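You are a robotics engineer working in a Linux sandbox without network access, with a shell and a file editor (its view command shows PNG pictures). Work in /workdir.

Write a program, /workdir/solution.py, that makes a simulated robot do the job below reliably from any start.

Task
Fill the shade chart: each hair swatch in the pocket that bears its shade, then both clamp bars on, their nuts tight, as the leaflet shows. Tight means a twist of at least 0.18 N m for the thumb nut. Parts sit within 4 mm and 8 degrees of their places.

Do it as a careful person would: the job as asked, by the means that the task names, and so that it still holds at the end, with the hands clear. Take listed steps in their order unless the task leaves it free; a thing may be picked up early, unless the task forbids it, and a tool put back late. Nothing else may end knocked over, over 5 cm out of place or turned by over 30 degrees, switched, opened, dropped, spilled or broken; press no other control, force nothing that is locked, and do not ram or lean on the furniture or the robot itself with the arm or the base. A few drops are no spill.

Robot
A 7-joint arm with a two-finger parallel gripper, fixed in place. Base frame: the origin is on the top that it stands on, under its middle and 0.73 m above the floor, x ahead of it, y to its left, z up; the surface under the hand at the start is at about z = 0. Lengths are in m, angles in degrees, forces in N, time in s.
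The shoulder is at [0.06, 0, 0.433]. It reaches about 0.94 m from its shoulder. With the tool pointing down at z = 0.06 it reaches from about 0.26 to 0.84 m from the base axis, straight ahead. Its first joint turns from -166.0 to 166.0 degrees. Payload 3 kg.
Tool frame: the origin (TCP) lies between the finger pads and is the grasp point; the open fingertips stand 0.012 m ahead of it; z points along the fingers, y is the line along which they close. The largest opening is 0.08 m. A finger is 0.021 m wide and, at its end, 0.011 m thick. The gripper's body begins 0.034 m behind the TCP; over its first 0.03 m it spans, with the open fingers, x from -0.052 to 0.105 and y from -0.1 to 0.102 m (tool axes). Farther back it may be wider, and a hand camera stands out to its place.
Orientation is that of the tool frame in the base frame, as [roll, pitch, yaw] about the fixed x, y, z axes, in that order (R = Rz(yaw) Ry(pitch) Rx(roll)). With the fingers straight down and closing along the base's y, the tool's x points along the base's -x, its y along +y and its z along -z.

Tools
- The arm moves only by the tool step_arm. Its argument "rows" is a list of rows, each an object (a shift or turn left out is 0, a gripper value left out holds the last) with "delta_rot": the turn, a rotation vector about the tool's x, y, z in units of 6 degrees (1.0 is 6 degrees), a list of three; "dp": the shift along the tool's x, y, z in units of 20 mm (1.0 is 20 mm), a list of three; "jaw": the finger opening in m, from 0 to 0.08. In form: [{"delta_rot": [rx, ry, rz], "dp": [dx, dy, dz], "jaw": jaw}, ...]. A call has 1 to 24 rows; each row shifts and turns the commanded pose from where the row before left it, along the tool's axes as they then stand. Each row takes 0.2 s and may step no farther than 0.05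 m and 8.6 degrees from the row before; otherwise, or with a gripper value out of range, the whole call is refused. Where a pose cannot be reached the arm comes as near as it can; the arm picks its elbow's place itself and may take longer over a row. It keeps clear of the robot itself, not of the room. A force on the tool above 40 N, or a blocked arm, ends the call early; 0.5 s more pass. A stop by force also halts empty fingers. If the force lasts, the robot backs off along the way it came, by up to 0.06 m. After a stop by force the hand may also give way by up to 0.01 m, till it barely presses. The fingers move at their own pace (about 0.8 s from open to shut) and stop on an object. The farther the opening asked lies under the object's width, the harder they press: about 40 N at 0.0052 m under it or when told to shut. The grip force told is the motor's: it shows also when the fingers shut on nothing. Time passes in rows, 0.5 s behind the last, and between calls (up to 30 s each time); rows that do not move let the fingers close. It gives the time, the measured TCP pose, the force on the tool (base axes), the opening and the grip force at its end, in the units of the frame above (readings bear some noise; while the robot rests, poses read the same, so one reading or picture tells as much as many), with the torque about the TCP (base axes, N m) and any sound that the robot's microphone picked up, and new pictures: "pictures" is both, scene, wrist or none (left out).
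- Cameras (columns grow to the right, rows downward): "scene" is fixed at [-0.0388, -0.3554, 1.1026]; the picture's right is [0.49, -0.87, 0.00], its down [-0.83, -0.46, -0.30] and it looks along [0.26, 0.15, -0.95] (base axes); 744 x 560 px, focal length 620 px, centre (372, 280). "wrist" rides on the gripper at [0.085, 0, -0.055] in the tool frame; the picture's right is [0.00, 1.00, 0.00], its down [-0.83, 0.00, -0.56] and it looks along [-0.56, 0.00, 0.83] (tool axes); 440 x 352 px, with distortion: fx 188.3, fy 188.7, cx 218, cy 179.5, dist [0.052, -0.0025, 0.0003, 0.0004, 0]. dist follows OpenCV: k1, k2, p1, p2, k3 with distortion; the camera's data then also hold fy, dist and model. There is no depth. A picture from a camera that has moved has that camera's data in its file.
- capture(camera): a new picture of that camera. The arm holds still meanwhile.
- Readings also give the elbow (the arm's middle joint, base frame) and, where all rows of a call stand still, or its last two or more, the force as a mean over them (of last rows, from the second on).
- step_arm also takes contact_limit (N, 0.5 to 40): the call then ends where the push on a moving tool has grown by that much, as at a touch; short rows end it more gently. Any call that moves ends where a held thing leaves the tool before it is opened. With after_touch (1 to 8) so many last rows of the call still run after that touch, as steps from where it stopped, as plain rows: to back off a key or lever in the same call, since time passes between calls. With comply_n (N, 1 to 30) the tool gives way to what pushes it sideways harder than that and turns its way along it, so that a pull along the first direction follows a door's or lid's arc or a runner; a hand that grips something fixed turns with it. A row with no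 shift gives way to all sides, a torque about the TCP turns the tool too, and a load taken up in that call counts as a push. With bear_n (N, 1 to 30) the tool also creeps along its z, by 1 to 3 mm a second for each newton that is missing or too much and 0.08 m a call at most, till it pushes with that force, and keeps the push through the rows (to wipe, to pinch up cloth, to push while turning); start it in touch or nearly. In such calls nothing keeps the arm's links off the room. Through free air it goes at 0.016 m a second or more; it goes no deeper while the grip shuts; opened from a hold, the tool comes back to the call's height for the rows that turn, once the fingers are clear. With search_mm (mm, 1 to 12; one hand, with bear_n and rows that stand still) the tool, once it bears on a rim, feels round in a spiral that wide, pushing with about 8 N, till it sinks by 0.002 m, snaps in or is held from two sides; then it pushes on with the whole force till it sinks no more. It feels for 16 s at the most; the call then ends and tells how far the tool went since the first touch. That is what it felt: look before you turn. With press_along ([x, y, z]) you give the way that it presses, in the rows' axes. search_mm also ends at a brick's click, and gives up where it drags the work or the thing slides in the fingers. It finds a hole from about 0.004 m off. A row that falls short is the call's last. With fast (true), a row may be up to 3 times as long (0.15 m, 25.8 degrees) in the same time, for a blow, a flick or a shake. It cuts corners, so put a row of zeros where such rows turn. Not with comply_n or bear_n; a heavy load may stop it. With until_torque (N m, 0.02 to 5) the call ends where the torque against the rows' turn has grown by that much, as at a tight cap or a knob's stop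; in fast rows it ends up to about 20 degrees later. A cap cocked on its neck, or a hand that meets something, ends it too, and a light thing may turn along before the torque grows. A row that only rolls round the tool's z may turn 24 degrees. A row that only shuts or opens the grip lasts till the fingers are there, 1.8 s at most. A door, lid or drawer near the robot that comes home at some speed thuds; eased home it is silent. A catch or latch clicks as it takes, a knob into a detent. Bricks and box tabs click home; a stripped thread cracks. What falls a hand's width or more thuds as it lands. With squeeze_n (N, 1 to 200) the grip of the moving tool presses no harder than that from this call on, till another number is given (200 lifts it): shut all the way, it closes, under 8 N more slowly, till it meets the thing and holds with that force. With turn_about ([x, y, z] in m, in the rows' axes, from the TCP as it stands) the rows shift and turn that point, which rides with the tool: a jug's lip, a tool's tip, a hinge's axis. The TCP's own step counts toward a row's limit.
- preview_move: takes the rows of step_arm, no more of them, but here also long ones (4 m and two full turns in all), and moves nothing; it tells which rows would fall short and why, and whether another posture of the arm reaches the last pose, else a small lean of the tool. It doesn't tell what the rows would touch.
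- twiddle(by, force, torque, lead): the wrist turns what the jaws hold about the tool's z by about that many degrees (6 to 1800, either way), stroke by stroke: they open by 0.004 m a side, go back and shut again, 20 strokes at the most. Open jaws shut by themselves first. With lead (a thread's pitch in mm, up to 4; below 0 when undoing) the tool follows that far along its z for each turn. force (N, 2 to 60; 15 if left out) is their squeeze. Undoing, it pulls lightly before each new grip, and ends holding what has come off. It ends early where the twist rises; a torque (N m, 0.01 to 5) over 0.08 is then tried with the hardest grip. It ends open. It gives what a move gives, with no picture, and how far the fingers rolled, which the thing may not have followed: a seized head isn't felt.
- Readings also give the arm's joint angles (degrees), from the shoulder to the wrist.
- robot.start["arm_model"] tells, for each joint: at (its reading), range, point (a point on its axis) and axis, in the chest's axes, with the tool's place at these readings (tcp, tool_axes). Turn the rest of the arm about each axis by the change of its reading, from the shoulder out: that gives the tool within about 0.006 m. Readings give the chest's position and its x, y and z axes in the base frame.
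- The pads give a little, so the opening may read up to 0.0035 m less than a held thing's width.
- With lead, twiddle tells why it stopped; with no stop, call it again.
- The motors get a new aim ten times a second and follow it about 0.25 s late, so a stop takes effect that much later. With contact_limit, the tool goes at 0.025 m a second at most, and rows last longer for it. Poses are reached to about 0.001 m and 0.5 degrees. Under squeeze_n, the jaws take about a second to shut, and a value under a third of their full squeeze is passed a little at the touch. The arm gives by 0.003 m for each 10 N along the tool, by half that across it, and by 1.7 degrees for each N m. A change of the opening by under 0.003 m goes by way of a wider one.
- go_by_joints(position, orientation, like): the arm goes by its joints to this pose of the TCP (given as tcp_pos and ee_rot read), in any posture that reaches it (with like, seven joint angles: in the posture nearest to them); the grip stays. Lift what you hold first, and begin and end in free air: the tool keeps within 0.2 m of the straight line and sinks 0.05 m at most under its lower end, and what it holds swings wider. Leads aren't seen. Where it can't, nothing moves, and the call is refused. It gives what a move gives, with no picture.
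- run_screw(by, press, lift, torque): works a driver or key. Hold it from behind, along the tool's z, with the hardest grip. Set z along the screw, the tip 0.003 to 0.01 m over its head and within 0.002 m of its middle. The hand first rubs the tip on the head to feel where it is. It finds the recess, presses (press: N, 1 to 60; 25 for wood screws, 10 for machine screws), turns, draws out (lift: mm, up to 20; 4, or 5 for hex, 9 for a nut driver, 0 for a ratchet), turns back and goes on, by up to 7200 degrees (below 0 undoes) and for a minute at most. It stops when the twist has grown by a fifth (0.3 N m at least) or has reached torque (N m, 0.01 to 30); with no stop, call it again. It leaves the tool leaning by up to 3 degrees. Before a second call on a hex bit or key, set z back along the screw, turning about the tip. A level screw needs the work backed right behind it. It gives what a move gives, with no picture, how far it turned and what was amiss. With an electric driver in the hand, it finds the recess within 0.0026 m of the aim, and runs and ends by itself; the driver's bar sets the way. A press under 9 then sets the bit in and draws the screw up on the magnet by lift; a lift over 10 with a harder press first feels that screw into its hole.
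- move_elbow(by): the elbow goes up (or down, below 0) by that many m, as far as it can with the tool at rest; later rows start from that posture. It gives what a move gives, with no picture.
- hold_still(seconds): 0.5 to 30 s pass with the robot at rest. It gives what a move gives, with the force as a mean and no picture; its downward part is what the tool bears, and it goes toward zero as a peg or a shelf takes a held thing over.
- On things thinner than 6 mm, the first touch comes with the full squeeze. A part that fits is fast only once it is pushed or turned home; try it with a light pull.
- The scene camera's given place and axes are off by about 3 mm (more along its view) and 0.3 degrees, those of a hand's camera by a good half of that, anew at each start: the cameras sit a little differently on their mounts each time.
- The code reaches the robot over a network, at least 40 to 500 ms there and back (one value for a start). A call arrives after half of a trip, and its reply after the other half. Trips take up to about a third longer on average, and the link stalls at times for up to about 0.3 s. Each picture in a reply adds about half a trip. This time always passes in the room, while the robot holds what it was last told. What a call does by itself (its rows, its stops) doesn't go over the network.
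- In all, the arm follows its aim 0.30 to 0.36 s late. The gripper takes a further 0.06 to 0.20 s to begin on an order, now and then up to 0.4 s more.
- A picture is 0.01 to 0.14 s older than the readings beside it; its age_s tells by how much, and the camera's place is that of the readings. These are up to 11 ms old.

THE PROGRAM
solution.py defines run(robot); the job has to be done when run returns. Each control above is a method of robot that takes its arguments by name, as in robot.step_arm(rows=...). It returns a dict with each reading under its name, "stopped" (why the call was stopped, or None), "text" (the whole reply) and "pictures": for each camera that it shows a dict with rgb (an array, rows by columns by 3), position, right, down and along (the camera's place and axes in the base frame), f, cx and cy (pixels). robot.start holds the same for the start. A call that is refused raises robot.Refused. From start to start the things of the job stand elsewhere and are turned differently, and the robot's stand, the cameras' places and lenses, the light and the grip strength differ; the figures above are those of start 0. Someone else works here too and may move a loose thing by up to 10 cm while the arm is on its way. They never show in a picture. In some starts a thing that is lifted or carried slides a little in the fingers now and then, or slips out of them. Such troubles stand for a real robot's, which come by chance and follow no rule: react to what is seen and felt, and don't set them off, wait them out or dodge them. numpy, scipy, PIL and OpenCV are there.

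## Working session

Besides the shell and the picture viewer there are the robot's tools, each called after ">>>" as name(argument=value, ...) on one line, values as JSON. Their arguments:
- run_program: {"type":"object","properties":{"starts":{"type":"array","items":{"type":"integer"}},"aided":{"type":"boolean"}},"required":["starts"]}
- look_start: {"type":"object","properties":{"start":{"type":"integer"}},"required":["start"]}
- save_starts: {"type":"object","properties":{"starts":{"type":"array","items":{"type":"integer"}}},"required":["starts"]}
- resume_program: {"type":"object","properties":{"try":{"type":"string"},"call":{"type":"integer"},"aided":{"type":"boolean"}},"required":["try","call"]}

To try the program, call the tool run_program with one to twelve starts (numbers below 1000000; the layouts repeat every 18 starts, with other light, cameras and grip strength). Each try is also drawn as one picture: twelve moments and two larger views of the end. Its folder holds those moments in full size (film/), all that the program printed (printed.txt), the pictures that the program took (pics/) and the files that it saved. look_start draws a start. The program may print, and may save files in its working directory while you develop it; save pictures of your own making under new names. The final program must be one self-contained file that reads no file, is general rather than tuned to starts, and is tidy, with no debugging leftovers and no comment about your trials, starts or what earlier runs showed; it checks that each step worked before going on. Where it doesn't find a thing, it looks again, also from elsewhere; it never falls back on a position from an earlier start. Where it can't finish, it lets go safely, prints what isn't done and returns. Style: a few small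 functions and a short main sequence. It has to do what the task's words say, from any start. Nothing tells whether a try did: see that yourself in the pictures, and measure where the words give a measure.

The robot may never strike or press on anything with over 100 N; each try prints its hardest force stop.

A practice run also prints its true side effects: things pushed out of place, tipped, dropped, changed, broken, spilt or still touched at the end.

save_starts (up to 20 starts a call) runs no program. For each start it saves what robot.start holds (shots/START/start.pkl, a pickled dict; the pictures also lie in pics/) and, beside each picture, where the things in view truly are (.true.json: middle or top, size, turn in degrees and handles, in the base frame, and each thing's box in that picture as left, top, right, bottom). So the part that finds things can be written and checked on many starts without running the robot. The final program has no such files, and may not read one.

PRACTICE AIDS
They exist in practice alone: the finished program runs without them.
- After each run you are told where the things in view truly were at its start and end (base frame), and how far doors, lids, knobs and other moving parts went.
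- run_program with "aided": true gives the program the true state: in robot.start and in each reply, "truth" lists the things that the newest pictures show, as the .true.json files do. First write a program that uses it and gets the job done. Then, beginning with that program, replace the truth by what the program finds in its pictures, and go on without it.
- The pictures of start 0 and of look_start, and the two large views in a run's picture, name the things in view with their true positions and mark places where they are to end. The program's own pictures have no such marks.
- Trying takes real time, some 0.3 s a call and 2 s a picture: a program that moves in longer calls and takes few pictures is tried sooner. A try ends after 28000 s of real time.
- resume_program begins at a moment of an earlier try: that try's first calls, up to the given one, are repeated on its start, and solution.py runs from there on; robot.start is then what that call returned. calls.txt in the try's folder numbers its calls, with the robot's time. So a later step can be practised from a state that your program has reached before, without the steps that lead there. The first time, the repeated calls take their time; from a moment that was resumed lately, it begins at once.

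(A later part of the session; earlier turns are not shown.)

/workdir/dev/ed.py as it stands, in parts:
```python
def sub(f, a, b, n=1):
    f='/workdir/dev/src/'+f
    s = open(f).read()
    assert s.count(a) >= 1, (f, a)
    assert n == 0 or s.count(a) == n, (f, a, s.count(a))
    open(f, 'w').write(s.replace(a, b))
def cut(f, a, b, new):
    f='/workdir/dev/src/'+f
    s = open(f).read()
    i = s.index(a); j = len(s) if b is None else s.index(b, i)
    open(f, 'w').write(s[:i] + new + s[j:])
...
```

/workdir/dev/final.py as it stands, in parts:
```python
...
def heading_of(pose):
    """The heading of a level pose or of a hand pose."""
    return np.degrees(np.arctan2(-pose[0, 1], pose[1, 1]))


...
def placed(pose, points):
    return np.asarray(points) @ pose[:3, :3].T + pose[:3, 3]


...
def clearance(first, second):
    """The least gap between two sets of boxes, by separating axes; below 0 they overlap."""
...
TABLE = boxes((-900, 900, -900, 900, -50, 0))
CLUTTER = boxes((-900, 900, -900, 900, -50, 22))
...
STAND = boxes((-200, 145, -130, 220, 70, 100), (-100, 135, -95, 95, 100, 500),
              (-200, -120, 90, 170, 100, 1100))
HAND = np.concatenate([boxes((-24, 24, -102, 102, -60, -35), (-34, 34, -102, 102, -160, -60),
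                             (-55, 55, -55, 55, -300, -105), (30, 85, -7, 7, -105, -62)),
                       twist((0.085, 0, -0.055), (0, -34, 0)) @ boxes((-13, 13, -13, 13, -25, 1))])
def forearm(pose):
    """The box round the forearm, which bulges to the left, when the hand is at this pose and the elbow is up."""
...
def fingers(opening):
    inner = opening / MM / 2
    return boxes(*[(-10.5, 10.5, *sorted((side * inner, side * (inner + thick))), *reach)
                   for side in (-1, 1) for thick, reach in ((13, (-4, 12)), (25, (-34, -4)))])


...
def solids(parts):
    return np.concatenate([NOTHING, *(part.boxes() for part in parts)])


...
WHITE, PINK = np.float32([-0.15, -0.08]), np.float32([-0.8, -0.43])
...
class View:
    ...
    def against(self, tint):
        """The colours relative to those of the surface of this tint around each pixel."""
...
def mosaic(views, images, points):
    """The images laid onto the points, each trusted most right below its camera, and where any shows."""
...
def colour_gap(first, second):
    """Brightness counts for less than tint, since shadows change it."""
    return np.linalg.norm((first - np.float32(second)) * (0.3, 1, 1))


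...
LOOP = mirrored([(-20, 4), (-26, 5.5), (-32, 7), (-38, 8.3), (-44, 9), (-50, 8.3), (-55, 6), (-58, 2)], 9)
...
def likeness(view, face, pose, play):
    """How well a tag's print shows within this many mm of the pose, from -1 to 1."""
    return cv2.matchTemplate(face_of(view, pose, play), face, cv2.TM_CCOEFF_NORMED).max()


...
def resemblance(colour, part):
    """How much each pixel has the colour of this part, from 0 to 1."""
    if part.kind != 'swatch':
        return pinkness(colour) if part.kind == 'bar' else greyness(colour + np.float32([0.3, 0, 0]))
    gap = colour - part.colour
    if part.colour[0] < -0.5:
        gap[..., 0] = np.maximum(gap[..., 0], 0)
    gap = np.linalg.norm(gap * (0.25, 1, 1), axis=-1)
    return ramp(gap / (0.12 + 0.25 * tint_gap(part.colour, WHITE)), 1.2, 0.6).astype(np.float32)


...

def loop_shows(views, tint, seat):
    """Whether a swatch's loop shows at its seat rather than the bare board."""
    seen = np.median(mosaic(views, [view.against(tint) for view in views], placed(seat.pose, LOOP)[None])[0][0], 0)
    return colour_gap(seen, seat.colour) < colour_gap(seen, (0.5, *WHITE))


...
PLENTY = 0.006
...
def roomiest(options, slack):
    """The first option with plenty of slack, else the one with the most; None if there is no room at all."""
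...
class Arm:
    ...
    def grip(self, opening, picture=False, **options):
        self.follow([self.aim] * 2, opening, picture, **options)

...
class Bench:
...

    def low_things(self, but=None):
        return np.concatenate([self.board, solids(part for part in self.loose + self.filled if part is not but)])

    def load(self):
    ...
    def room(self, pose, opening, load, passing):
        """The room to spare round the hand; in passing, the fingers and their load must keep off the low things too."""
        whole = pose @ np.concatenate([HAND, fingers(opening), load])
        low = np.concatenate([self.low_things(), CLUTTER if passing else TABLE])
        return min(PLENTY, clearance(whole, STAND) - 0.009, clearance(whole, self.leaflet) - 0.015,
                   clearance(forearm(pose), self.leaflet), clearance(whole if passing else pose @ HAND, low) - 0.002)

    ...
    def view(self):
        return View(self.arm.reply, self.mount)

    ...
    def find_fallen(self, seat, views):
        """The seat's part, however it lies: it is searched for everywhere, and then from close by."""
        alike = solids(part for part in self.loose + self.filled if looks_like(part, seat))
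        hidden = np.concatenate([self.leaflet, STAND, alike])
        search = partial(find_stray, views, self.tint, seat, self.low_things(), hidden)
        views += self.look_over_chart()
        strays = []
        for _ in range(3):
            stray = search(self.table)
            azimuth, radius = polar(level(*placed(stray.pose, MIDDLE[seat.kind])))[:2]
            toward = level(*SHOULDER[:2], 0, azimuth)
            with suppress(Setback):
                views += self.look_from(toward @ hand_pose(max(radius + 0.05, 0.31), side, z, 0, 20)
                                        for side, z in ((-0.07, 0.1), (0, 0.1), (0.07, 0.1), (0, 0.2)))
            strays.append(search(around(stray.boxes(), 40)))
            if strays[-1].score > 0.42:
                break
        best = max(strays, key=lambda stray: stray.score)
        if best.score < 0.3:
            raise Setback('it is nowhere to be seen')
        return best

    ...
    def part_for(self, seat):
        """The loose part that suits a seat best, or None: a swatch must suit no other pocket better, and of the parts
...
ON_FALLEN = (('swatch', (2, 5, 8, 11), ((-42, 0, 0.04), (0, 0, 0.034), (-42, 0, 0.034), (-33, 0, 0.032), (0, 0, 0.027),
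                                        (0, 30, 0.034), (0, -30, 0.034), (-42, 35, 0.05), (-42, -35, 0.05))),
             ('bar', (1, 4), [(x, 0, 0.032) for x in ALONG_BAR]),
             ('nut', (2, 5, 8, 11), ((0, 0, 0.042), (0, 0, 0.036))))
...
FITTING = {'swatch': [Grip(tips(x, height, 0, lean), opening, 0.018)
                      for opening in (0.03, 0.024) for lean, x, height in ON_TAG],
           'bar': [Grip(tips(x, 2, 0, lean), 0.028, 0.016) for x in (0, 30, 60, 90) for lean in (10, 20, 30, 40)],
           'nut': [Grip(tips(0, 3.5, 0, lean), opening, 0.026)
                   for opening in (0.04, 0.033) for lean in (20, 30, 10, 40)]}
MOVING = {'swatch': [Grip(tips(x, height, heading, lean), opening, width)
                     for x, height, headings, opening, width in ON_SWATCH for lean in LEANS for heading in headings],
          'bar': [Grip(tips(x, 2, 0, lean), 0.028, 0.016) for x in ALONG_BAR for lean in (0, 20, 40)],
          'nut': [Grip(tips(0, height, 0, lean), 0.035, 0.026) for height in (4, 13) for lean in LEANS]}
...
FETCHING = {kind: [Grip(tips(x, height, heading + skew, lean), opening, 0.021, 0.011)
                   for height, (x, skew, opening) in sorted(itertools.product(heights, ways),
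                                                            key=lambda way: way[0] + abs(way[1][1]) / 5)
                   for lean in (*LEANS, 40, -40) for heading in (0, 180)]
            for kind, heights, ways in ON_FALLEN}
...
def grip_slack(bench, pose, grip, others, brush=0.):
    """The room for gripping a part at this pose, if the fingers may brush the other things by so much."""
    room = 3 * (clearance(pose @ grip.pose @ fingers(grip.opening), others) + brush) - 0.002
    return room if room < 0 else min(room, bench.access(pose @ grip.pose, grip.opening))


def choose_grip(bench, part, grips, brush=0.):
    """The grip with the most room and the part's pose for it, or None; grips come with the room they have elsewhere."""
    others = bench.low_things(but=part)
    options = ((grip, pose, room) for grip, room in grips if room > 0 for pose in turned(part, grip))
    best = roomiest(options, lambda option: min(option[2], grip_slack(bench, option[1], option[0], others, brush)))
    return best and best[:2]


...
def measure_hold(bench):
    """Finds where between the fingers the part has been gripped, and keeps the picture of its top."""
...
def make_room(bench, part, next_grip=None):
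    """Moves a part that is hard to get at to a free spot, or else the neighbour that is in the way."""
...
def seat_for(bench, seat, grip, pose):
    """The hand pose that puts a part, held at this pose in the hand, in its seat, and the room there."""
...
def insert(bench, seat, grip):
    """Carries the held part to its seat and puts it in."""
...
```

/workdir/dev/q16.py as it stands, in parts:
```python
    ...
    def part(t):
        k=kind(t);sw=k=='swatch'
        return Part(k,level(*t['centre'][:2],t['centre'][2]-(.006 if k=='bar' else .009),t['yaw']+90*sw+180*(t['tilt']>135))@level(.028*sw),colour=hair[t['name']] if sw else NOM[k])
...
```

```bash
cd /workdir/dev; cat src/e_job.py
```

```text
# ---------------------------------------------------------------- picking up and setting down

@dataclass(eq=False)
class Grip:
    """A hand pose in a part's frame, the opening to come with, the part's width there and how far it may be off."""
    pose: np.ndarray
    opening: float
    width: float
    play: float = 0.003


def tips(x, height, heading, lean):
    """The hand pose whose lowest fingertip corner stands at this height; lengths in mm."""
    angle = np.radians(lean)
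    return hand_pose(x * MM, 0, (height + 12 * np.cos(angle) + 10.5 * abs(np.sin(angle))) * MM, heading, lean)


LEANS = (0, 15, 30, -15, -30)
ALONG_BAR = (0, 30, -30, 60, -60, 90, -90)
ON_TAG = ((20, 13, 5.2), (25, 12.3, 5.5), (30, 11.7, 6), (10, 14, 5.8), (38, 10.3, 7.5))
ON_SWATCH = ((0, 6, (0, 180), 0.027, 0.018), (-28, 3, (90, -90), 0.08, 0.07),
             (0, 13.5, (0, 180), 0.025, 0.018), (-44, 3, (0, 180), 0.036, 0.027))
ON_FALLEN = (('swatch', (2, 5, 8, 11), ((-42, 0, 0.04), (0, 0, 0.034), (-42, 0, 0.034), (-33, 0, 0.032), (0, 0, 0.027),
                                        (0, 30, 0.034), (0, -30, 0.034), (-42, 35, 0.05), (-42, -35, 0.05))),
             ('bar', (1, 4), [(x, 0, 0.032) for x in ALONG_BAR]),
             ('nut', (2, 5, 8, 11), ((0, 0, 0.042), (0, 0, 0.036))))

# The grips for each purpose, the best first.
FITTING = {'swatch': [Grip(tips(x, height, 0, lean), opening, 0.018)
                      for opening in (0.03, 0.024) for lean, x, height in ON_TAG],
           'bar': [Grip(tips(x, 2, 0, lean), 0.028, 0.016) for x in (0, 30, 60, 90) for lean in (10, 20, 30, 40)],
           'nut': [Grip(tips(0, 3.5, 0, lean), opening, 0.026)
                   for opening in (0.04, 0.033) for lean in (20, 30, 10, 40)]}
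MOVING = {'swatch': [Grip(tips(x, height, heading, lean), opening, width)
                     for x, height, headings, opening, width in ON_SWATCH for lean in LEANS for heading in headings],
          'bar': [Grip(tips(x, 2, 0, lean), 0.028, 0.016) for x in ALONG_BAR for lean in (0, 20, 40)],
          'nut': [Grip(tips(0, height, 0, lean), 0.035, 0.026) for height in (4, 13) for lean in LEANS]}
ROLLING = {'swatch': [Grip(tips(-28, 3, heading, -25), 0.08, 0.07) for heading in (90, -90)],
           'nut': [Grip(tips(0, 4, 0, -25), 0.042, 0.026)]}
FETCHING = {kind: [Grip(tips(x, height, heading + skew, lean), opening, 0.021, 0.011)
                   for height, (x, skew, opening) in sorted(itertools.product(heights, ways),
                                                            key=lambda way: way[0] + abs(way[1][1]) / 5)
                   for lean in (*LEANS, 40, -40) for heading in (0, 180)]
            for kind, heights, ways in ON_FALLEN}
TURNS = {'swatch': [0], 'bar': [0, 180], 'nut': range(0, 360, 15)}


def turned(part, grip):
    """The poses in which a part looks the same, those with the least roll of the hand first."""
    turns = (0, 180) if (part.kind, part.quarters) == ('nut', 1) else TURNS[part.kind]
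    return sorted((part.pose @ level(heading=turn) for turn in turns), key=lambda pose: abs(polar(pose @ grip.pose)[3]))


def grip_slack(bench, pose, grip, others, brush=0.):
    """The room for gripping a part at this pose, if the fingers may brush the other things by so much."""
    room = 3 * (clearance(pose @ grip.pose @ fingers(grip.opening), others) + brush) - 0.002
    return room if room < 0 else min(room, bench.access(pose @ grip.pose, grip.opening))


def choose_grip(bench, part, grips, brush=0.):
    """The grip with the most room and the part's pose for it, or None; grips come with the room they have elsewhere."""
    others = bench.low_things(but=part)
    options = ((grip, pose, room) for grip, room in grips if room > 0 for pose in turned(part, grip))
    best = roomiest(options, lambda option: min(option[2], grip_slack(bench, option[1], option[0], others, brush)))
    return best and best[:2]


def pick(bench, part, grip, pose):
    """Grips a part that lies at the pose."""
    arm, goal = bench.arm, pose @ grip.pose
    bench.go(raised(goal, 0.018), grip.opening)
    arm.trim(raised(goal, 0.018))
    arm.lower(goal[2, 3], 5, 0.005)
    if arm.pose[2, 3] > goal[2, 3] + 0.001 + grip.play / 2:
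        raise bench.shun(goal, 'the fingers met something on the way down')
    arm.grip(0, picture=True, squeeze_n=200)
    width = arm.gap
    note('gripped', width)  #DBG
    if abs(width - grip.width + 0.001) > grip.play:
        arm.grip(grip.opening)
        raise Setback(f'the fingers closed to {width / MM:.0f} mm')
    lying = level(*arm.pose[:2, 3], pose[2, 3], heading_of(arm.pose) - heading_of(grip.pose)) @ level(-grip.pose[0, 3])
    bench.loose.remove(part)
    bench.held = replace(part, pose=between(arm.pose, lying), quarters=0)


def measure_hold(bench):
    """Finds where between the fingers the part has been gripped, and keeps the picture of its top."""
    held, view = bench.held, bench.view()
    shift = slide(view, held.kind, view.tool @ held.pose, 0.004)
    note('slide', None if shift is None else shift * 1e3, truth_gap(Part(held.kind, view.tool @ held.pose @ level(shift or 0))))  #DBG
    if shift is None:
        raise Setback('its edge does not show between the fingers')
    held.pose = held.pose @ level(shift)
    held.face = face_of(view, view.tool @ held.pose)


def release(bench):
    """Opens just enough to let go, and gives the part that was held."""
    part, bench.held = bench.held, None
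    bench.arm.grip(min(bench.arm.gap + 0.0045, 0.08))
    return part


def free_spots(bench):
    """Places on the table with their headings, those near the hand and pointing away from the robot first."""
    spots = [(from_polar(azimuth, radius, 0, 0, 0)[:2, 3], azimuth, turn) for azimuth in range(-120, 121, 3)
             for radius in np.arange(0.3, 0.55, 0.025) for turn in range(-90, 91, 30)]
    spots.sort(key=lambda spot: np.linalg.norm(spot[0] - bench.arm.pose[:2, 3]) + 0.001 * abs(spot[2]))
    return (level(*place, 0, azimuth + turn) for place, azimuth, turn in spots if bench.table.find_simplex(place) >= 0)


def park(bench, next_grip=None, roll=0, margin=0.01):
    """Sets the held part down where the next grip has room, rolled by an angle about the line between the fingers."""
    arm, held, low = bench.arm, bench.held, bench.low_things()
    axis = level(z=0.009, heading=heading_of(np.linalg.inv(held.pose)))
    hold = Grip(axis @ twist(turn=(0, roll, 0)) @ np.linalg.inv(held.pose @ axis), min(arm.gap + 0.005, 0.08), arm.gap)

    def slack(spot):
        room = clearance(spot @ SHAPES[held.kind], low) - margin
        for grip in (next_grip or FITTING[held.kind][0], hold):
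            room = room if room < 0 else min(room, grip_slack(bench, spot, grip, low))
        return room if room < 0 else min(room, bench.access(spot @ hold.pose, hold.opening, bench.load()))
    spot = roomiest(free_spots(bench), slack)
    if spot is None:
        raise Setback('there is no room to set it down')
    bench.go(raised(spot @ hold.pose, 0.025))
    arm.lower(arm.aim[2, 3] - clearance(arm.aim @ fingers(arm.gap), TABLE), 3)
    bench.check_hold()
    part = release(bench)
    part.pose = spot
    bench.loose.append(part)
    return part


def anywhere(grips):
    return [(grip, PLENTY) for grip in grips]


def make_room(bench, part, next_grip=None):
    """Moves a part that is hard to get at to a free spot, or else the neighbour that is in the way."""
    for other in sorted(bench.loose, key=lambda other: (other is not part, clearance(other.boxes(), part.boxes())))[:3]:
        found = choose_grip(bench, other, anywhere(MOVING[other.kind]))
        if found:
            note('move', other.kind, MOVING[other.kind].index(found[0]), other is part)  #DBG
            pick(bench, other, *found)
            return park(bench, next_grip if other is part else None)
    raise Setback('there is no room for the fingers')


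def set_upright(bench, part):
    """Rolls a part that lies on its side or its top, a quarter turn at a time."""
    found = choose_grip(bench, part, anywhere(ROLLING[part.kind]))
    if not found:
        return make_room(bench, part, ROLLING[part.kind][0])
    grip, pose = found
    for _ in range(part.quarters):
        pick(bench, part, grip, pose)
        part = park(bench, grip, 80)
        pose = part.pose


def topple(arm):
    """Lays flat a bar that stands on its side between the fingers: a fingertip bears on its top and draws it over."""
    bar, lean = level(*arm.pose[:2, 3], 0, heading_of(arm.pose)), polar(arm.aim)[4]
    arc = [bar @ level(y=0.014 * (np.sin(angle) - 1)) @ tips(0, 14 * np.cos(angle), 0, lean)
           for angle in np.radians(np.linspace(-9, 70, 14))]
    above = raised(arc[0], 0.005)
    arm.follow(line(arm.aim, raised(arm.aim, 0.02), 0.005))
    arm.grip(0.04)
    arm.follow(line(arm.aim, above, 0.005))
    arm.trim(above)
    arm.follow(line(above, arc[0], 0.001) + arc)


def fetch(bench, stray):
    """Brings a part that has fallen askew or onto something to a free spot on the table."""
    grips = [(grip, 5 * clearance(stray.pose @ grip.pose @ fingers(grip.opening), TABLE))
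             for grip in FETCHING[stray.kind]]
    found = choose_grip(bench, stray, grips) or choose_grip(bench, stray, grips, 0.004)
    if not found:
        raise Setback('there is no room for the fingers where it has fallen')
    grip, pose = found
    note('fetch', FETCHING[stray.kind].index(grip), grip.pose[:3, 3] * 1e3, polar(pose @ grip.pose))  #DBG
    bench.loose.append(stray)
    pick(bench, stray, grip, pose)
    squared = hand_pose(*grip.pose[:3, 3], round(heading_of(grip.pose) / 180) * 180, polar(grip.pose)[4])
    bench.held.pose, width = np.linalg.inv(squared), bench.arm.gap
    park(bench, margin=0.025)
    if stray.kind == 'bar' and width < 0.013:
        topple(bench.arm)


def recover(bench, seat):
    """Frees the hand and finds the loose parts anew. A part that doesn't show, or keeps failing, is fetched."""
    doubted, arcs = seat.setbacks % 2 == 0, 1
    for _ in range(4):
        try:
            if arcs > 2:
                bench.unwind()
            if bench.held is not None:
                park(bench)
            views = [view for arc in ARCS[:arcs] for view in bench.look_around(*arc)]
            bench.loose = bench.sightings(views)
            part = bench.part_for(seat)
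            if part and not doubted:
                return
            doubted, bench.loose = False, [other for other in bench.loose if other is not part]
            fetch(bench, bench.find_fallen(seat, views))
        except Setback as setback:
            print(f'{seat.name}: {setback}')
            note('SETBACK in recover', seat.name, setback)  #DBG
            arcs += 1


# ---------------------------------------------------------------- fitting

HOVER = {'swatch': 0.024, 'bar': 0.032, 'nut': 0.022}
DEPTH = {'swatch': 0.0012, 'bar': 0.0015, 'nut': 0.008}


def look_at(bench, part):
    """Looks at a part from close by, and gives it as it lies now."""
    azimuth, radius = polar(part.pose @ hand_pose(0, 0, 0, 0))[:2]
    heading = heading_of(turned(part, FITTING[part.kind][0])[0])
    spot = part.pose[:2, 3]
    viewpoints = [level(*spot, 0, heading) @ hand_pose(0.04, 0, 0.1, 0, 15),
                  from_polar(azimuth, max(radius + 0.06, 0.34), 0.1, 0, 30),
                  *(level(*spot, 0, azimuth + roll) @ hand_pose(0.02, 0, z, 0, 0)
                    for z in (0.12, 0.2) for roll in (0, 90, -90, 180))]
    for pose in itertools.islice((pose for pose in viewpoints if bench.slack(pose, 0.04, passing=True) >= PLENTY), 2):
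        view = bench.look(pose)
        bars = [refit_bar(view, bench.tint, other) or other for other in bench.loose if other.kind == 'bar']
        seen = [other for other in bench.sightings([view], bars) if other not in bench.loose
                and (other.kind == 'bar' or apart(other.pose, part.pose) < 0.09)]
        bench.loose = distinct(seen + bench.loose)
        for other in seen:
            if other.kind == part.kind and apart(other.pose, part.pose) < 0.02:
                note('seen', other.kind, other.pose[:2, 3] * 1e3, heading_of(other.pose), other.score, truth_gap(other))  #DBG
                return other
    raise Setback('it does not lie where it was seen')


def seat_for(bench, seat, grip, pose):
    """The hand pose that puts a part, held at this pose in the hand, in its seat, and the room there."""
    load = pose @ SHAPES[seat.kind]

    def slack(goal):
        room = bench.slack(goal, grip.width + 0.005, load)
        return room if room < 0 else min(room, bench.access(raised(goal, HOVER[seat.kind]), grip.width, load))
    goal = roomiest((place @ np.linalg.inv(pose) for place in turned(seat, grip)[:5]), slack)
    return goal, -1 if goal is None else slack(goal)


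def insert(bench, seat, grip):
    """Carries the held part to its seat and puts it in."""
    arm, held = bench.arm, bench.held
    goal, _ = seat_for(bench, seat, grip, held.pose)
    if goal is None:
        raise Setback('there is no room at its place')
    above = raised(goal, HOVER[seat.kind])
    view = bench.look(above)
    note('carried', arm.gap, likeness(view, held.face, view.tool @ held.pose, 0.5), likeness(view, held.face, view.tool @ held.pose, 6))  #DBG
    if seat.kind == 'swatch' and likeness(view, held.face, view.tool @ held.pose, 0.5) < 0.5:
        raise Setback('it has shifted between the fingers')
    arm.trim(above)
    bench.check_hold()
    arm.lower(goal[2, 3] - 0.002, 10)
    bench.check_hold()
    note('lowered', (arm.pose[:3, 3] - goal[:3, 3]) @ bench.chart[:3, :3] * 1e3, arm.reply['wrist_force'])  #DBG
    if arm.pose[2, 3] > goal[2, 3] + DEPTH[seat.kind]:
        arm.feel_in(4, 10)
        note('felt', (arm.pose[:3, 3] - goal[:3, 3]) @ bench.chart[:3, :3] * 1e3, str(arm.reply['stopped'])[:60])  #DBG
    if arm.pose[2, 3] > goal[2, 3] + DEPTH[seat.kind] + 0.001:
        raise Setback('it did not go in')


def check_seat(bench, seat, grip):
    """Lets go of the part in the seat and looks at it; one that does not sit right is gripped again."""
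    arm, part = bench.arm, release(bench)
    pose = arm.pose @ part.pose
    part.pose = level(*pose[:2, 3], seat.pose[2, 3], heading_of(pose))
    if seat.kind == 'swatch':
        view = bench.look(bench.way_up(arm.aim, arm.gap)[0])
        note('sits', likeness(view, part.face, seat.pose, 2), likeness(view, part.face, seat.pose, 6))  #DBG
        sits = likeness(view, part.face, seat.pose, 2) > 0.4
    else:
        sits = bar_sits(bench.look(bench.chart @ hand_pose(*OVER_CHART[0])), bench.tint, seat.pose)
    if not sits:
        bench.loose.append(part)
        pick(bench, part, grip, part.pose)
        raise Setback('it does not sit right')


def make_ready(bench, seat):
    """Looks at the seat's part and clears what hinders; gives it with the grip for fitting it and its pose for that."""
    for _ in range(5):
        if bench.held is not None:
            park(bench)
        if bench.part_for(seat) is None:
            raise Setback('it is not to be seen')
        part = look_at(bench, bench.part_for(seat))
        if seat.kind == 'swatch' and part is not bench.part_for(seat):
            continue
        if part.quarters:
            set_upright(bench, part)
            continue
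        grips = ((grip, seat_for(bench, seat, grip, np.linalg.inv(grip.pose))[1]) for grip in FITTING[part.kind])
        found = choose_grip(bench, part, grips)
        if found:
            note('grip', FITTING[part.kind].index(found[0]), polar(found[0].pose)[4], found[0].pose[0, 3], found[0].opening)  #DBG
            return part, *found
        make_room(bench, part)
    raise Setback('it cannot be brought to lie ready')


def fit(bench, seat):
    part, grip, pose = make_ready(bench, seat)
    pick(bench, part, grip, pose)
    measure_hold(bench)
    insert(bench, seat, grip)
    if seat.kind == 'nut':
        release(bench)
    else:
        check_seat(bench, seat, grip)
    bench.empty.remove(seat)
    bench.filled.append(seat)


def fill(bench, seats):
    """Brings the right parts to those of the seats that are empty. After a setback, a seat waits for the others."""
    waiting = [seat for seat in seats if seat in bench.empty]
    while waiting:
        seat = waiting.pop(0)
        note('=====', seat.name)  #DBG
        try:
            fit(bench, seat)
        except Setback as setback:
            print(f'{seat.name}: {setback}')
            note('SETBACK', seat.name, setback)  #DBG
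            seat.setbacks += 1
            if seat.setbacks > 7:
                raise Setback(f'{seat.name} could not be fitted') from setback
            recover(bench, seat)
            waiting.append(seat)


def fill_pockets(bench, seats):
    """Fills the far row and then the near one, and looks whether every swatch is still in its pocket."""
    for _ in range(3):
        fill(bench, seats[:6])
        fill(bench, seats[6:])
        views = bench.look_over_chart()
        gone = [seat for seat in seats if not loop_shows(views, bench.tint, seat)]
        note('gone', [seat.name for seat in gone])  #DBG
        if not gone:
            return
        bench.filled, bench.empty = [seat for seat in seats if seat not in gone], gone + bench.empty
    raise Setback('the swatches do not stay in their pockets')


# ---------------------------------------------------------------- tightening

TIGHT, FIRM = 0.22, 0.3
LEAST_TURN, USUAL_TURN, MOST_TURN = 1400, 2400, 4000


def on_nut(seat, heading, lean):
    return level(*seat.pose[:3, 3], heading) @ tips(0, 4.5, 0, lean)


def stroke_range(bench, seat, lean):
    """The hand's headings between which it can swing round a nut at this lean."""
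    azimuth = polar(seat.pose @ hand_pose(0, 0, 0, 0))[0]

    def fits(way, angle):
        return bench.slack(on_nut(seat, azimuth + way * angle, lean), 0.036) > 0.002
    return [azimuth + way * max(itertools.takewhile(partial(fits, way), range(0, 91, 5)), default=0) for way in (1, -1)]


def swing(arm, seat, lean, heading, step):
    """The poses of a swing round the nut from where the hand is; the first stands still, for the fingers to move."""
    now = heading_of(arm.aim)
    now = polar(arm.aim)[0] + wrapped(now - polar(arm.aim)[0])
    headings = np.linspace(now, heading, int(abs(heading - now) / step) + 2)[1:]
    return [arm.aim, *(on_nut(seat, at, lean) for at in headings)]


def pull_tight(arm, poses):
    """Turns the nut on in steps with the hardest grip till it is firm; gives the most twist borne twice running."""
    idle, before, most = arm.reply['ft_torque'][2], 0, 0
    arm.grip(0, squeeze_n=200)
    for pose in poses:
        arm.follow([pose])
        borne = arm.reply['ft_torque'][2] - idle
        note('twist', round(borne, 2))  #DBG
        before, most = borne, max(most, min(before, borne))
        if most > FIRM:
            break
    return most


def tighten(bench, seat):
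    """Screws down a nut that stands on its stud, by strokes about the stud with a light grip, and pulls it tight."""
    arm = bench.arm
    lean, first, last = max(((lean, *stroke_range(bench, seat, lean)) for lean in (0, 10, 20, 30, 40)),
                            key=lambda stroke: stroke[1] - stroke[2] - 2 * stroke[0])
    note('range', lean, first, last)  #DBG
    to, middle = partial(swing, arm, seat, lean), (first + last) / 2
    arm.follow([arm.aim, *line(arm.aim, on_nut(seat, middle, lean), 0.003)], 0.036)
    arm.trim(on_nut(seat, middle, lean))
    turned, resists, tight, twists = 0, False, False, []
    while not tight and turned < MOST_TURN and first > last:
        arm.follow(to(first, 20), 0.035, fast=True)
        if resists or turned > USUAL_TURN:
            twists.append(pull_tight(arm, to(last, 3)[1:21]))
            resists, tight = twists[-1] > TIGHT, twists[-1] > FIRM or sum(borne > TIGHT for borne in twists) >= 3
        else:
            resists = not arm.follow(to(last, 8), 0, squeeze_n=12, until_torque=0.13)
        turned += wrapped(first - heading_of(arm.aim) - 90) + 90
        note('stroke', round(turned), resists, tight, arm.gap)  #DBG
        if arm.gap < 0.02:
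            break
    arm.follow(to(middle, 8), 0.035)
    if not tight or turned < LEAST_TURN:
        raise Setback(f'the {seat.name} ' + ('is stuck before it is down' if tight else 'does not get tight'))


# ---------------------------------------------------------------- the job

def withdraw(bench):
    """Sets down what the hand still holds, and takes the hand clear of everything."""
    arm = bench.arm
    with suppress(Setback):
        if bench.held is not None:
            park(bench)
    with suppress(Setback):
        if bench.held is not None:
            arm.lower(0.015, 3)
            release(bench)
        bench.go(from_polar(polar(arm.aim)[0], 0.38, 0.31, 0, 25))


def run(robot):
    bench, tight = Bench(robot), 0
    try:
        bench.study()
        pockets, bars, studs = ([seat for seat in bench.empty if seat.kind == kind] for kind in SHAPES)
        fill_pockets(bench, pockets)
        fill(bench, bars)
        for stud in studs:
            fill(bench, [stud])
            tighten(bench, stud)
            tight += 1
        print('The chart is filled, both bars are on and both nuts are tight.')
    except Setback as trouble:
        missing = ', '.join(seat.name for seat in bench.empty) if bench.empty or bench.filled else 'all parts'
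        print(f'Not done, because {trouble}. Not fitted: {missing or "none"}. Nuts not tight: {2 - tight}.')
    withdraw(bench)
```

```bash
cd /workdir/dev; cat q24.py; echo ------; cat q25.py; echo -----; cat x12.py; echo ----; cat h1.py; echo ----; cat q22.py; cat dbg.py
```

```text
"""variants of the stray finder on cases.pkl"""
import sys,pickle,os
os.environ['OMP_NUM_THREADS']='1'
import sol
from sol import *
from q16 import report
cv2.setNumThreads(1)
def view(d,mount):
    v=View.__new__(View);v.lens=d['pictures']['wrist'];v.tool,v.mount=d['tool'],mount;v.eye=(v.tool@mount)[:3,3];v.rgb=v.lens['rgb'].astype(np.float32)
    log=np.log(cv2.GaussianBlur(v.rgb,(0,0),.6)+4);v.colour=np.dstack([log.mean(2),log[...,1]-log[...,0],log[...,1]-log[...,2]]);v.free=d['free'].astype(np.float32)
    return v
def res(allow,base=.12):
    def resemblance(colour,part):
        if part.kind!='swatch': return _res(colour,part)
        gap=colour-part.colour
        if part.colour[0]<-.5: gap[...,0]=np.maximum(gap[...,0]-allow,0)
        gap=np.linalg.norm(gap*(.25,1,1),axis=-1)
        return ramp(gap/(base+.25*tint_gap(part.colour,WHITE)),1.2,.6).astype(np.float32)
    return resemblance
_res=sol.resemblance
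def go(var,kinds):
    rows=[]
    for c in pickle.load(open('cases.pkl','rb')):
        T=c['T'];nm=T['name'].split()[0]
        if nm not in kinds: continue
        like=replace(c['like'])
        if 'n' in var: like.colour=np.r_[like.colour[0],c['near'][1:]]
        if 'm' in var: like.colour=np.r_[.7*like.colour[0]+.3*c['near'][0],c['near'][1:]]
        sol.resemblance=res(.25 if 'a' in var else 0,.1 if 't' in var else .12)
        far,close=([view(d,c['mount']) for d in c[k]] for k in('far','close'))
        sup=np.concatenate([c['board'],solids(c['others'])]);hid=np.concatenate([c['leaflet'],STAND,solids(o for o in c['others'] if looks_like(o,like))])
        if 'h' in var and looks_like(Part('nut',None),like): hid=np.concatenate([hid,c['board'][4:]])
        table=Delaunay(c['table'])
        f=find_stray(far,c['tint'],like,sup,hid,table);ok=np.linalg.norm(report(f,T)[1][:2])<40
        g=find_stray(far+close,c['tint'],like,sup,hid,around((f if ok else like).boxes(),40))
        big=like.pose@boxes((-70,10,-20,20,-5,26))
        w=find_stray(far,c['tint'],like,np.concatenate([sup]),np.concatenate([hid,big]),table)
        r,e,dh=report(g,T);bad=np.abs(e[:2]).max()>4.5 or abs(e[2]-(3 if T['tilt']>135 else -1))>4.5 or 12<abs(dh)<(80 if T['tilt']==90 else 99)
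        rows.append(f"{nm[:3]}{c['name'][9:]:2s} {f.score:.2f}{' ' if ok else 'M'}{g.score:.2f}{'B' if bad else ' '}{w.score:.2f}")
    open(f'v_{var}.txt','w').write(var.ljust(20)+'\n'+'\n'.join(rows)+'\n')
if __name__=='__main__':
    for var in sys.argv[2:]: go(var,sys.argv[1].split(','))
------
from q22 import *
import re
for d in sorted(glob.glob('../runs/032_*')+glob.glob('../runs/033_start6*')+glob.glob('../runs/033_start7*')):
    R,b=load(d.split('/')[-1]);L=open(R.dir+'/log.txt').read().split('\n');faces={};last=0
    for l in L:
        if '===== ' in l: name=l.split('===== ')[1]
        if '] slide' in l and 'None' not in l.split('slide')[1][:6]: grip=int(l[1:5]),float(l.split('slide')[1].split()[0])
        if '] grip ' in l and name.startswith('sw'): g=FITTING['swatch'][int(l.split('grip')[1].split()[0])]
        if '] sits' in l:
            v=View(R.reply(grip[0]),b.mount)
            lying=level(*v.tool[:2,3],0,heading_of(v.tool))@level(-g.pose[0,3]+grip[1]*MM)
            faces[name]=face_of(v,lying);last=int(l[1:5])
        if '] gone' in l: end=int(l[1:5]);break
    V=[View(R.reply(n),b.mount) for n in R.files if last<n<=end]
    seats=sorted([s for s in b.filled if s.kind=='swatch'],key=lambda s:int(s.name.split()[1]))
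    V0=[View(R.reply(n),b.mount) for n in list(R.files)[6:12]]
    sc=lambda V,s,k=-1:sorted(likeness(v,faces[s.name],s.pose,2.5) for v in V)[k]
    print(d[-2:],' '.join(f'{sc(V,s)*100:.0f}' for s in seats),'| 2nd',' '.join(f'{sc(V,s,-2)*100:.0f}' for s in seats),'| empty',' '.join(f'{sc(V0,s)*100:.0f}' for s in seats))
-----


# stress harness: parts are let go on the way, to try the recovery
print_ = print
def print(*a, **k):
    if 'file' in k: print_(*a, **k)
_call = Arm.call
def call(self, control, **k):
    rng = _S.get('rng')
    if _S.get('drop') and control == 'step_arm' and len(k['rows']) >= 11:
        rows = k['rows']; i = int(rng.integers(max(5, len(rows) * .45), len(rows) - 4))
        rows[i]['jaw'] = min(self.gap + .012, .08); rows[i + 2]['jaw'] = 0; _S['drop'] = False
        note('DROP', i, len(rows))
    return _call(self, control, **k)
Arm.call = call
_insert = insert
def insert(bench, seat, grip):
    rng = _S.setdefault('rng', np.random.default_rng(int(abs(bench.chart[0, 3]) * 1e7)))
    _S['drop'] = seat.setbacks == 0 and rng.random() < {'swatch': .3, 'bar': .5, 'nut': .5}[seat.kind]
    try: _insert(bench, seat, grip)
    finally: _S['drop'] = False
_recover = recover
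def recover(bench, seat):
    note('RECOVER', seat.name, seat.setbacks)
    if _S['clock'] > 2600 or time.time() - _S.setdefault('t0', time.time()) > 4200: raise KeyError('time')
    if seat.setbacks > 3: raise KeyError('stuck')
    _recover(bench, seat)
    note('RECOVERED', seat.name, bench.part_for(seat) and (bench.part_for(seat).quarters, truth_gap(bench.part_for(seat))))
def tighten(bench, seat): pass
----
from fake import *
sol.View=lambda r,m:type('V',(),{'colour':None,'tool':tool_pose(r)})();sol.slide=lambda *a:0.;sol.refit_bar=lambda *a:None;sol.face_of=lambda *a:0;sol.likeness=lambda *a:1;sol.bar_sits=lambda *a:True
Bench.sightings=lambda s,v,b=None:[replace(p,score=1) for p in s.loose]
Bench.look_around=lambda s,*a:[]
Arm.raise_elbow=lambda s:None
sol.pull_tight=lambda arm,poses:(arm.grip(0),arm.follow(poses),.35)[2]
Bench.unwind=lambda s:ev.append('UNWIND')
_pick=sol.pick
def pick(bench,part,grip,pose):
    bench.arm.robot.width=grip.width
    for n,G in (('',FITTING),('m',MOVING),('r',ROLLING)):
        if grip in G.get(part.kind,[]): ev.append(f'{n}{part.kind[0]}{G[part.kind].index(grip)}')
    return _pick(bench,part,grip,pose)
sol.pick=pick
def nt(*a):
    if a[0]=='go' and a[3]>2: ev.append('~')
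    if a[0]=='range': ev.append(f'({a[1]},{round(a[2]-a[3])})')
    if a[0]=='SETBACK': ev.append(f'[{a[1]}: {a[2]}]')
sol.note=nt
def trial(lay,label,over=()):
    global ev
    robot,bench=setup(lay);ev=[];t=time.time();seats=list(bench.empty)
    for k in over: bench.loose[k].quarters=2*(bench.loose[k].kind!='bar')
    try:
        with contextlib.redirect_stdout(io.StringIO()):
            for step in (seats[:6], seats[6:12], seats[12:14]): fill(bench, step)
            for seat in seats[14:]: fill(bench,[seat]);tighten(bench,seat)
    except Setback as e: ev.append(f'FAIL {e}')
    withdraw(bench)
    print(label,' '.join(e for e in ev if e!='~' and not(e[0] in 'sbn' and e[1:].isdigit()))[:330],'|',ev.count('~'),robot.rows,round(time.time()-t),flush=True)
if __name__=='__main__':
    for i in map(int,sys.argv[1:]): trial(layout(i),i)
----
from lg import *
from sol import *
def load(name):
    R=Run(name);B=R.bench;b=Bench.__new__(Bench);b.__dict__.update(B)
    mk=lambda d:(Seat if 'name' in d else Part)(**d)
    b.loose,b.empty,b.filled=([mk(d) for d in B[k]] for k in('loose','empty','filled'));b.held=None
    return R,b
if __name__=='__main__':
    ims=[]
    for name,k,ns in (('033_start68',2,(73,79,83,89)),('024_start42',1,(63,65,75,81))):
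        R,b=load(name);seat=[s for s in b.filled+b.empty if s.name==f'swatch {k}'][0];print(seat.colour)
        V=[View(R.reply(n),b.mount) for n in ns]
        ims+=[v.rgb.astype(np.uint8) for v in V]+[np.dstack([resemblance(v.against(b.tint),seat)*255]*3).astype(np.uint8) for v in V]
        for v,n in zip(V,ns):
            t=[t for t in R.by[n][3]['truth'] if t['name'].startswith(['black','brown'][k-1])]
            if t: t=t[0];P=level(*t['centre'][:2],t['centre'][2]-.009,t['yaw']+90)@level(.028);print(np.percentile(v.sample(v.against(b.tint),placed(P,LOOP)[None])[0],[20,50,80],0).T.round(2).tolist())
    cv2.imwrite('s1.png',np.vstack([np.hstack(ims[i:i+4]) for i in range(0,16,4)])[:,:,::-1])


import pickle, time, traceback
np.set_printoptions(suppress=True, precision=2, linewidth=220)
_S = {'n': 0, 'clock': 0, 'log': [], 'truth': None, 'file': None}
def note(*a):
    if _S['file'] is None: return
    print(f"[{_S['n']:4d} {_S['clock']:6.1f}]", *[round(float(x), 4) if isinstance(x, (float, np.floating)) else x for x in a], file=_S['file'], flush=True)
def truth_gap(part):
    best = None
    for t in _S['truth'] or []:
        if part.kind in t['name']:
            sw = part.kind == 'swatch'
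            P = level(*t['centre'][:2], 0, t['yaw'] + (90 if sw else 0)) @ level(.028 if sw else 0)
            if best is None or apart(P, part.pose) < best[0]:
                e = between(P, part.pose); best = (apart(P, part.pose), t['name'], (e[:2, 3] * 1e3).round(1), round(heading_of(e), 1))
    return best and best[1:]
class _Spy:
    def __init__(self, robot): self._r = robot; self.start = robot.start; self.Refused = robot.Refused
    def __getattr__(self, name):
        def call(**k):
            try: r = getattr(self._r, name)(**k)
            finally: _S['n'] += 1
            _S['clock'] = r.get('clock', _S['clock'])
            if r.get('truth'): _S['truth'] = r['truth']
            c = dict(r)
            if c.get('pictures'): c['pictures'] = {n: {a: b for a, b in p.items() if a != 'rgb'} for n, p in c['pictures'].items()}
            _S['log'].append((_S['n'], name, k, c))
            if name == 'preview_move' and 'every row is in reach' not in r['text']: note('PREVIEW', r['text'][:200].replace('\n', ' '))
            if r.get('sound') or 'sound' in r['text']: note('SOUND', [l for l in r['text'].split('\n') if 'sound' in l])
            return r
        return call
_run = run
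_Bench_init = Bench.__init__
def _init(self, robot): _Bench_init(self, robot); _S['bench'] = self
Bench.__init__ = _init
def run(robot):
    _S['file'] = open('log.txt', 'w'); t = time.time()
    try: _run(_Spy(robot))
    except Exception: note(traceback.format_exc()); print(traceback.format_exc()[-300:])
    finally:
        note('END real', time.time() - t, 'cpu', time.process_time())
        b = _S.get('bench')
        pickle.dump({'log': _S['log'], 'bench': b and {k: ([vars(p) if isinstance(p, Part) else p for p in v] if isinstance(v, list) else v) for k, v in vars(b).items() if k not in ('arm', 'held', 'table')}}, open('log.pkl', 'wb'))
```

```bash
cd /workdir/dev; cp -r src src_033; cat > p40.py <<'EOF'
from ed import *
# 1: stray finder
sub(B,"gap[..., 0] = np.maximum(gap[..., 0], 0)","gap[..., 0] = np.maximum(gap[..., 0] - 0.25, 0)")
sub(D,"strays[-1].score > 0.42","strays[-1].score > 0.55")
sub(D,"best.score < 0.3:","best.score < 0.45:")
sub(E,"""        if seat.kind == 'swatch' and part is not bench.part_for(seat):
            continue
""","""        if seat.kind == 'swatch':
            if part is not bench.part_for(seat):
                continue
            seat.colour = np.r_[seat.colour[0], part.colour[1:]]
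""")
# 2: pocket check
cut(B,"def loop_shows",None,'''def swatch_sits(views, tint, seat):
    """Whether a swatch's print shows at its seat, and its loop rather than the bare board."""
    seen = np.median(mosaic(views, [view.against(tint) for view in views], placed(seat.pose, LOOP)[None])[0][0], 0)
    return (colour_gap(seen, seat.colour) < colour_gap(seen, (0.5, *WHITE))
            and max(likeness(view, seat.face, seat.pose, 2.5) for view in views) > 0.4)
''')
sub(E,"not loop_shows(","not swatch_sits(")
sub(E,"""    measure_hold(bench)
    insert(""","""    measure_hold(bench)
    seat.face = bench.held.face
    insert(""")
# 3: the next grip must have room at the seat
sub(E,"""        grips = ((grip, seat_for(bench, seat, grip, np.linalg.inv(grip.pose))[1]) for grip in FITTING[part.kind])
        found = choose_grip(bench, part, grips)
""","""        found = choose_grip(bench, part, ((grip, room_at_seat(grip)) for grip in FITTING[part.kind]))
""")
sub(E,"""pose for that.\"\"\"
    for _ in range(5):""","""pose for that.\"\"\"
    def room_at_seat(grip):
        return seat_for(bench, seat, grip, np.linalg.inv(grip.pose))[1]

    for _ in range(5):""")
sub(E,"        make_room(bench, part)\n","        make_room(bench, part, roomiest(FITTING[part.kind], room_at_seat))\n")
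# 4: lengthwise fetching, fingers near the leaflet
sub(E,"""            for kind, heights, ways in ON_FALLEN}
""","""            for kind, heights, ways in ON_FALLEN}
FETCHING['swatch'] += [replace(grip, play=0.008) for grip in MOVING['swatch'] if grip.opening == 0.08]
""")
sub(E,"round(heading_of(grip.pose) / 180) * 180","round(heading_of(grip.pose) / 90) * 90")
sub(D,"""    def low_things(self, but=None):
        return np.concatenate([self.board, solids(part for part in self.loose + self.filled if part is not but)])
""","""    def things(self, but=None):
        parts = solids(part for part in self.loose + self.filled if part is not but)
        return np.concatenate([self.board, self.leaflet, parts])
""")
cut(D,'        """The room to spare round the hand;','    def slack','''        """The room to spare round the hand; in passing, the fingers and their load must keep their distance too."""
        whole = pose @ np.concatenate([HAND, fingers(opening), load])
        distant = whole if passing else pose @ HAND
        things = np.concatenate([self.things(), CLUTTER if passing else TABLE])
        return min(PLENTY, clearance(whole, STAND) - 0.009, clearance(distant, self.leaflet) - 0.015,
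                   clearance(forearm(pose), self.leaflet), clearance(distant, things) - 0.002)

''')
sub(D,"""        search = partial(find_stray, views, self.tint, seat, self.low_things(), hidden)
""","""        supports = np.concatenate([self.board, solids(self.loose + self.filled)])
        search = partial(find_stray, views, self.tint, seat, supports, hidden)
""")
sub(E,"bench.low_things(but=part)","bench.things(but=part)")
sub(E,"arm, held, low = bench.arm, bench.held, bench.low_things()","arm, held, things = bench.arm, bench.held, bench.things()")
sub(E,"SHAPES[held.kind], low) - margin","SHAPES[held.kind], things) - margin")
sub(E,"grip_slack(bench, spot, grip, low))","grip_slack(bench, spot, grip, things))")
EOF
python p40.py && sh build.sh; grep -n "low_things\|loop_shows" src/*.py; awk 'length>120' final.py; cat fake.py | head -80; tail -c 300 src/b_vision.py; head -5 src/c_motion.py
```

```text
"""kinematic stand-in for the robot: exercises the planning only"""
import sys,pickle,time,io,contextlib
import numpy as np, sol
from sol import *
L=pickle.load(open('/workdir/dev/layouts.pkl','rb'))
ORDER='black brown gold cream grey orange red pink purple blue teal green'.split()
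class Fake:
    class Refused(Exception): pass
    def __init__(s):
        s.pose=hand_pose(.484,.035,.268,0);s.gap=.08;s.roll=0;s.n=0;s.rows=0;s.width=None;s.path=[];s.start=s.reply()
    def reply(s,stopped=None):
        return {'tcp_pos':s.pose[:3,3].tolist(),'ee_rot':Rotation.from_matrix(s.pose[:3,:3]).as_euler('xyz',degrees=True).tolist(),'finger_gap':s.gap,'stopped':stopped,'text':'','elbow':[.06,0,.75],'joint angles':[0]*6+[-s.roll],'wrist_force':[0,0,0],'ft_torque':[0,0,0],'gripper_force':0,'clock':0,'pictures':{'wrist':{'position':[0,0,0],'right':[1,0,0],'down':[0,1,0],'along':[0,0,1]}}}
    def step_arm(s,rows,**k):
        s.n+=1;s.rows+=len(rows);assert 1<=len(rows)<=24
        for r in rows:
            d,w=np.array(r.get('dp',[0,0,0]))*.02,np.array(r.get('delta_rot',[0,0,0]))*6;f=3 if k.get('fast') else 1
            assert np.linalg.norm(d)<=.05*f and np.linalg.norm(w)<=8.6*f,(d,w)
            s.pose=s.pose@twist(d,w);s.path.append(s.pose)
            if 'jaw' in r: s.gap=r['jaw'] if r['jaw'] or not s.width else s.width-.001
        return s.reply()
    def preview_move(s,rows): return {'text':'every row is in reach'}
def layout(i,turn=0,shift=(0,0),seed=None):
    chart,lf,parts=L[i];G=level(*shift,0,turn)
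    return G@chart,G@lf,[(k,n,G@p) for k,n,p in parts]
def setup(lay):
    chart,lf,parts=lay;robot=Fake();bench=Bench(robot)
    bench.board,bench.leaflet,bench.chart=chart@CHART,lf@level(-.097)@LEAFLET,chart
    bench.loose=[Part(k,p,1,*[np.array([0,ORDER.index(n),0.]) if n else None]*2) for k,n,p in parts]
    bench.table=around([bench.board[0],*solids(bench.loose)],20)
    bench.empty=[Seat('swatch',chart@level(x*MM,y*MM,.01),shade=np.array([0,k,0.]),name=f'swatch {k+1}') for k,(x,y) in enumerate(POCKETS)]
    bench.empty+=[Seat(kind,chart@level(x*MM,0,z,90),name=f'{row} {kind}') for kind,z in (('bar',.029),('nut',.041)) for x,row in zip(ROWS,('far','near'))]
    return robot,bench
 the bare board."""
    seen = np.median(mosaic(views, [view.against(tint) for view in views], placed(seat.pose, LOOP)[None])[0][0], 0)
    return (colour_gap(seen, seat.colour) < colour_gap(seen, (0.5, *WHITE))
            and max(likeness(view, seat.face, seat.pose, 2.5) for view in views) > 0.4)


# ---------------------------------------------------------------- moving

PLENTY = 0.006
```

```bash
cd /workdir/dev; export OMP_NUM_THREADS=1; (python h1.py 0 1 2 3 4 5 6 7 8 > h1a.txt 2>&1 &) ; python h1.py 9 10 11 12 13 14 15 16 17 > h1b.txt 2>&1; sleep 30; cat h1a.txt h1b.txt
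```

```text
Traceback (most recent call last):
  File "/workdir/dev/h1.py", line 32, in <module>
    for i in map(int,sys.argv[1:]): trial(layout(i),i)
                                    ~~~~~^^^^^^^^^^^^^
  File "/workdir/dev/h1.py", line 26, in trial
    for step in (seats[:6], seats[6:12], seats[12:14]): fill(bench, step)
                                                        ~~~~^^^^^^^^^^^^^
  File "/workdir/dev/sol.py", line 1500, in fill
    fit(bench, seat)
    ~~~^^^^^^^^^^^^^
  File "/workdir/dev/sol.py", line 1480, in fit
    part, grip, pose = make_ready(bench, seat)
                       ~~~~~~~~~~^^^^^^^^^^^^^
  File "/workdir/dev/sol.py", line 1467, in make_ready
    seat.colour = np.r_[seat.colour[0], part.colour[1:]]
                        ~~~~~~~~~~~^^^
TypeError: 'NoneType' object is not subscriptable
Traceback (most recent call last):
  File "/workdir/dev/h1.py", line 32, in <module>
    for i in map(int,sys.argv[1:]): trial(layout(i),i)
                                    ~~~~~^^^^^^^^^^^^^
  File "/workdir/dev/h1.py", line 26, in trial
    for step in (seats[:6], seats[6:12], seats[12:14]): fill(bench, step)
                                                        ~~~~^^^^^^^^^^^^^
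  File "/workdir/dev/sol.py", line 1500, in fill
    fit(bench, seat)
    ~~~^^^^^^^^^^^^^
  File "/workdir/dev/sol.py", line 1480, in fit
    part, grip, pose = make_ready(bench, seat)
                       ~~~~~~~~~~^^^^^^^^^^^^^
  File "/workdir/dev/sol.py", line 1467, in make_ready
    seat.colour = np.r_[seat.colour[0], part.colour[1:]]
                        ~~~~~~~~~~~^^^
TypeError: 'NoneType' object is not subscriptable
```

```bash
cd /workdir/dev; sed -i "s/shade=np.array(\[0,k,0.\]),name/colour=np.zeros(3),shade=np.array([0,k,0.]),name/" fake.py; export OMP_NUM_THREADS=1; python h1.py 0 1 2 3 4 5 6 7 8 > h1a.txt 2>&1 & python h1.py 9 10 11 12 13 14 15 16 17 > h1b.txt 2>&1; wait; cat h1a.txt h1b.txt
```

```text
0 mb7 ms15 ms29 (0,180) (20,130) | 9 2480 35
1 ms21 ms10 ms20 (0,180) (20,130) | 15 2529 42
2 ms10 ms20 ms2 (0,180) (20,125) | 11 2470 48
3 ms0 ms0 ms11 (0,180) (20,130) | 11 2429 39
4 ms0 ms32 ms13 ms0 (0,180) (20,125) | 12 2530 41
5 ms20 ms10 ms20 (0,180) (20,125) | 10 2436 41
6 ms25 (0,180) (30,160) | 9 2304 31
7 ms10 (0,180) (20,135) | 8 2270 30
8 ms25 ms11 ms2 ms10 ms10 ms20 (0,180) (30,155) | 13 2735 63
9 ms10 ms22 ms22 (0,180) (30,150) | 10 2453 40
10 ms20 ms39 ms0 ms11 (0,180) (20,125) | 11 2569 40
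11 ms10 ms10 ms10 (0,180) (30,150) | 11 2477 46
12 ms0 ms21 (0,180) (20,125) | 9 2397 32
13 ms10 ms0 ms20 (0,180) (30,150) | 11 2471 40
14 ms0 (0,180) (30,155) | 8 2294 31
15 ms20 ms20 ms14 ms12 (0,180) (20,120) | 13 2558 45
16 ms21 ms0 ms14 ms14 (0,180) (20,90) | 14 2654 63
17 ms10 ms12 (0,180) (20,125) | 8 2391 34
```

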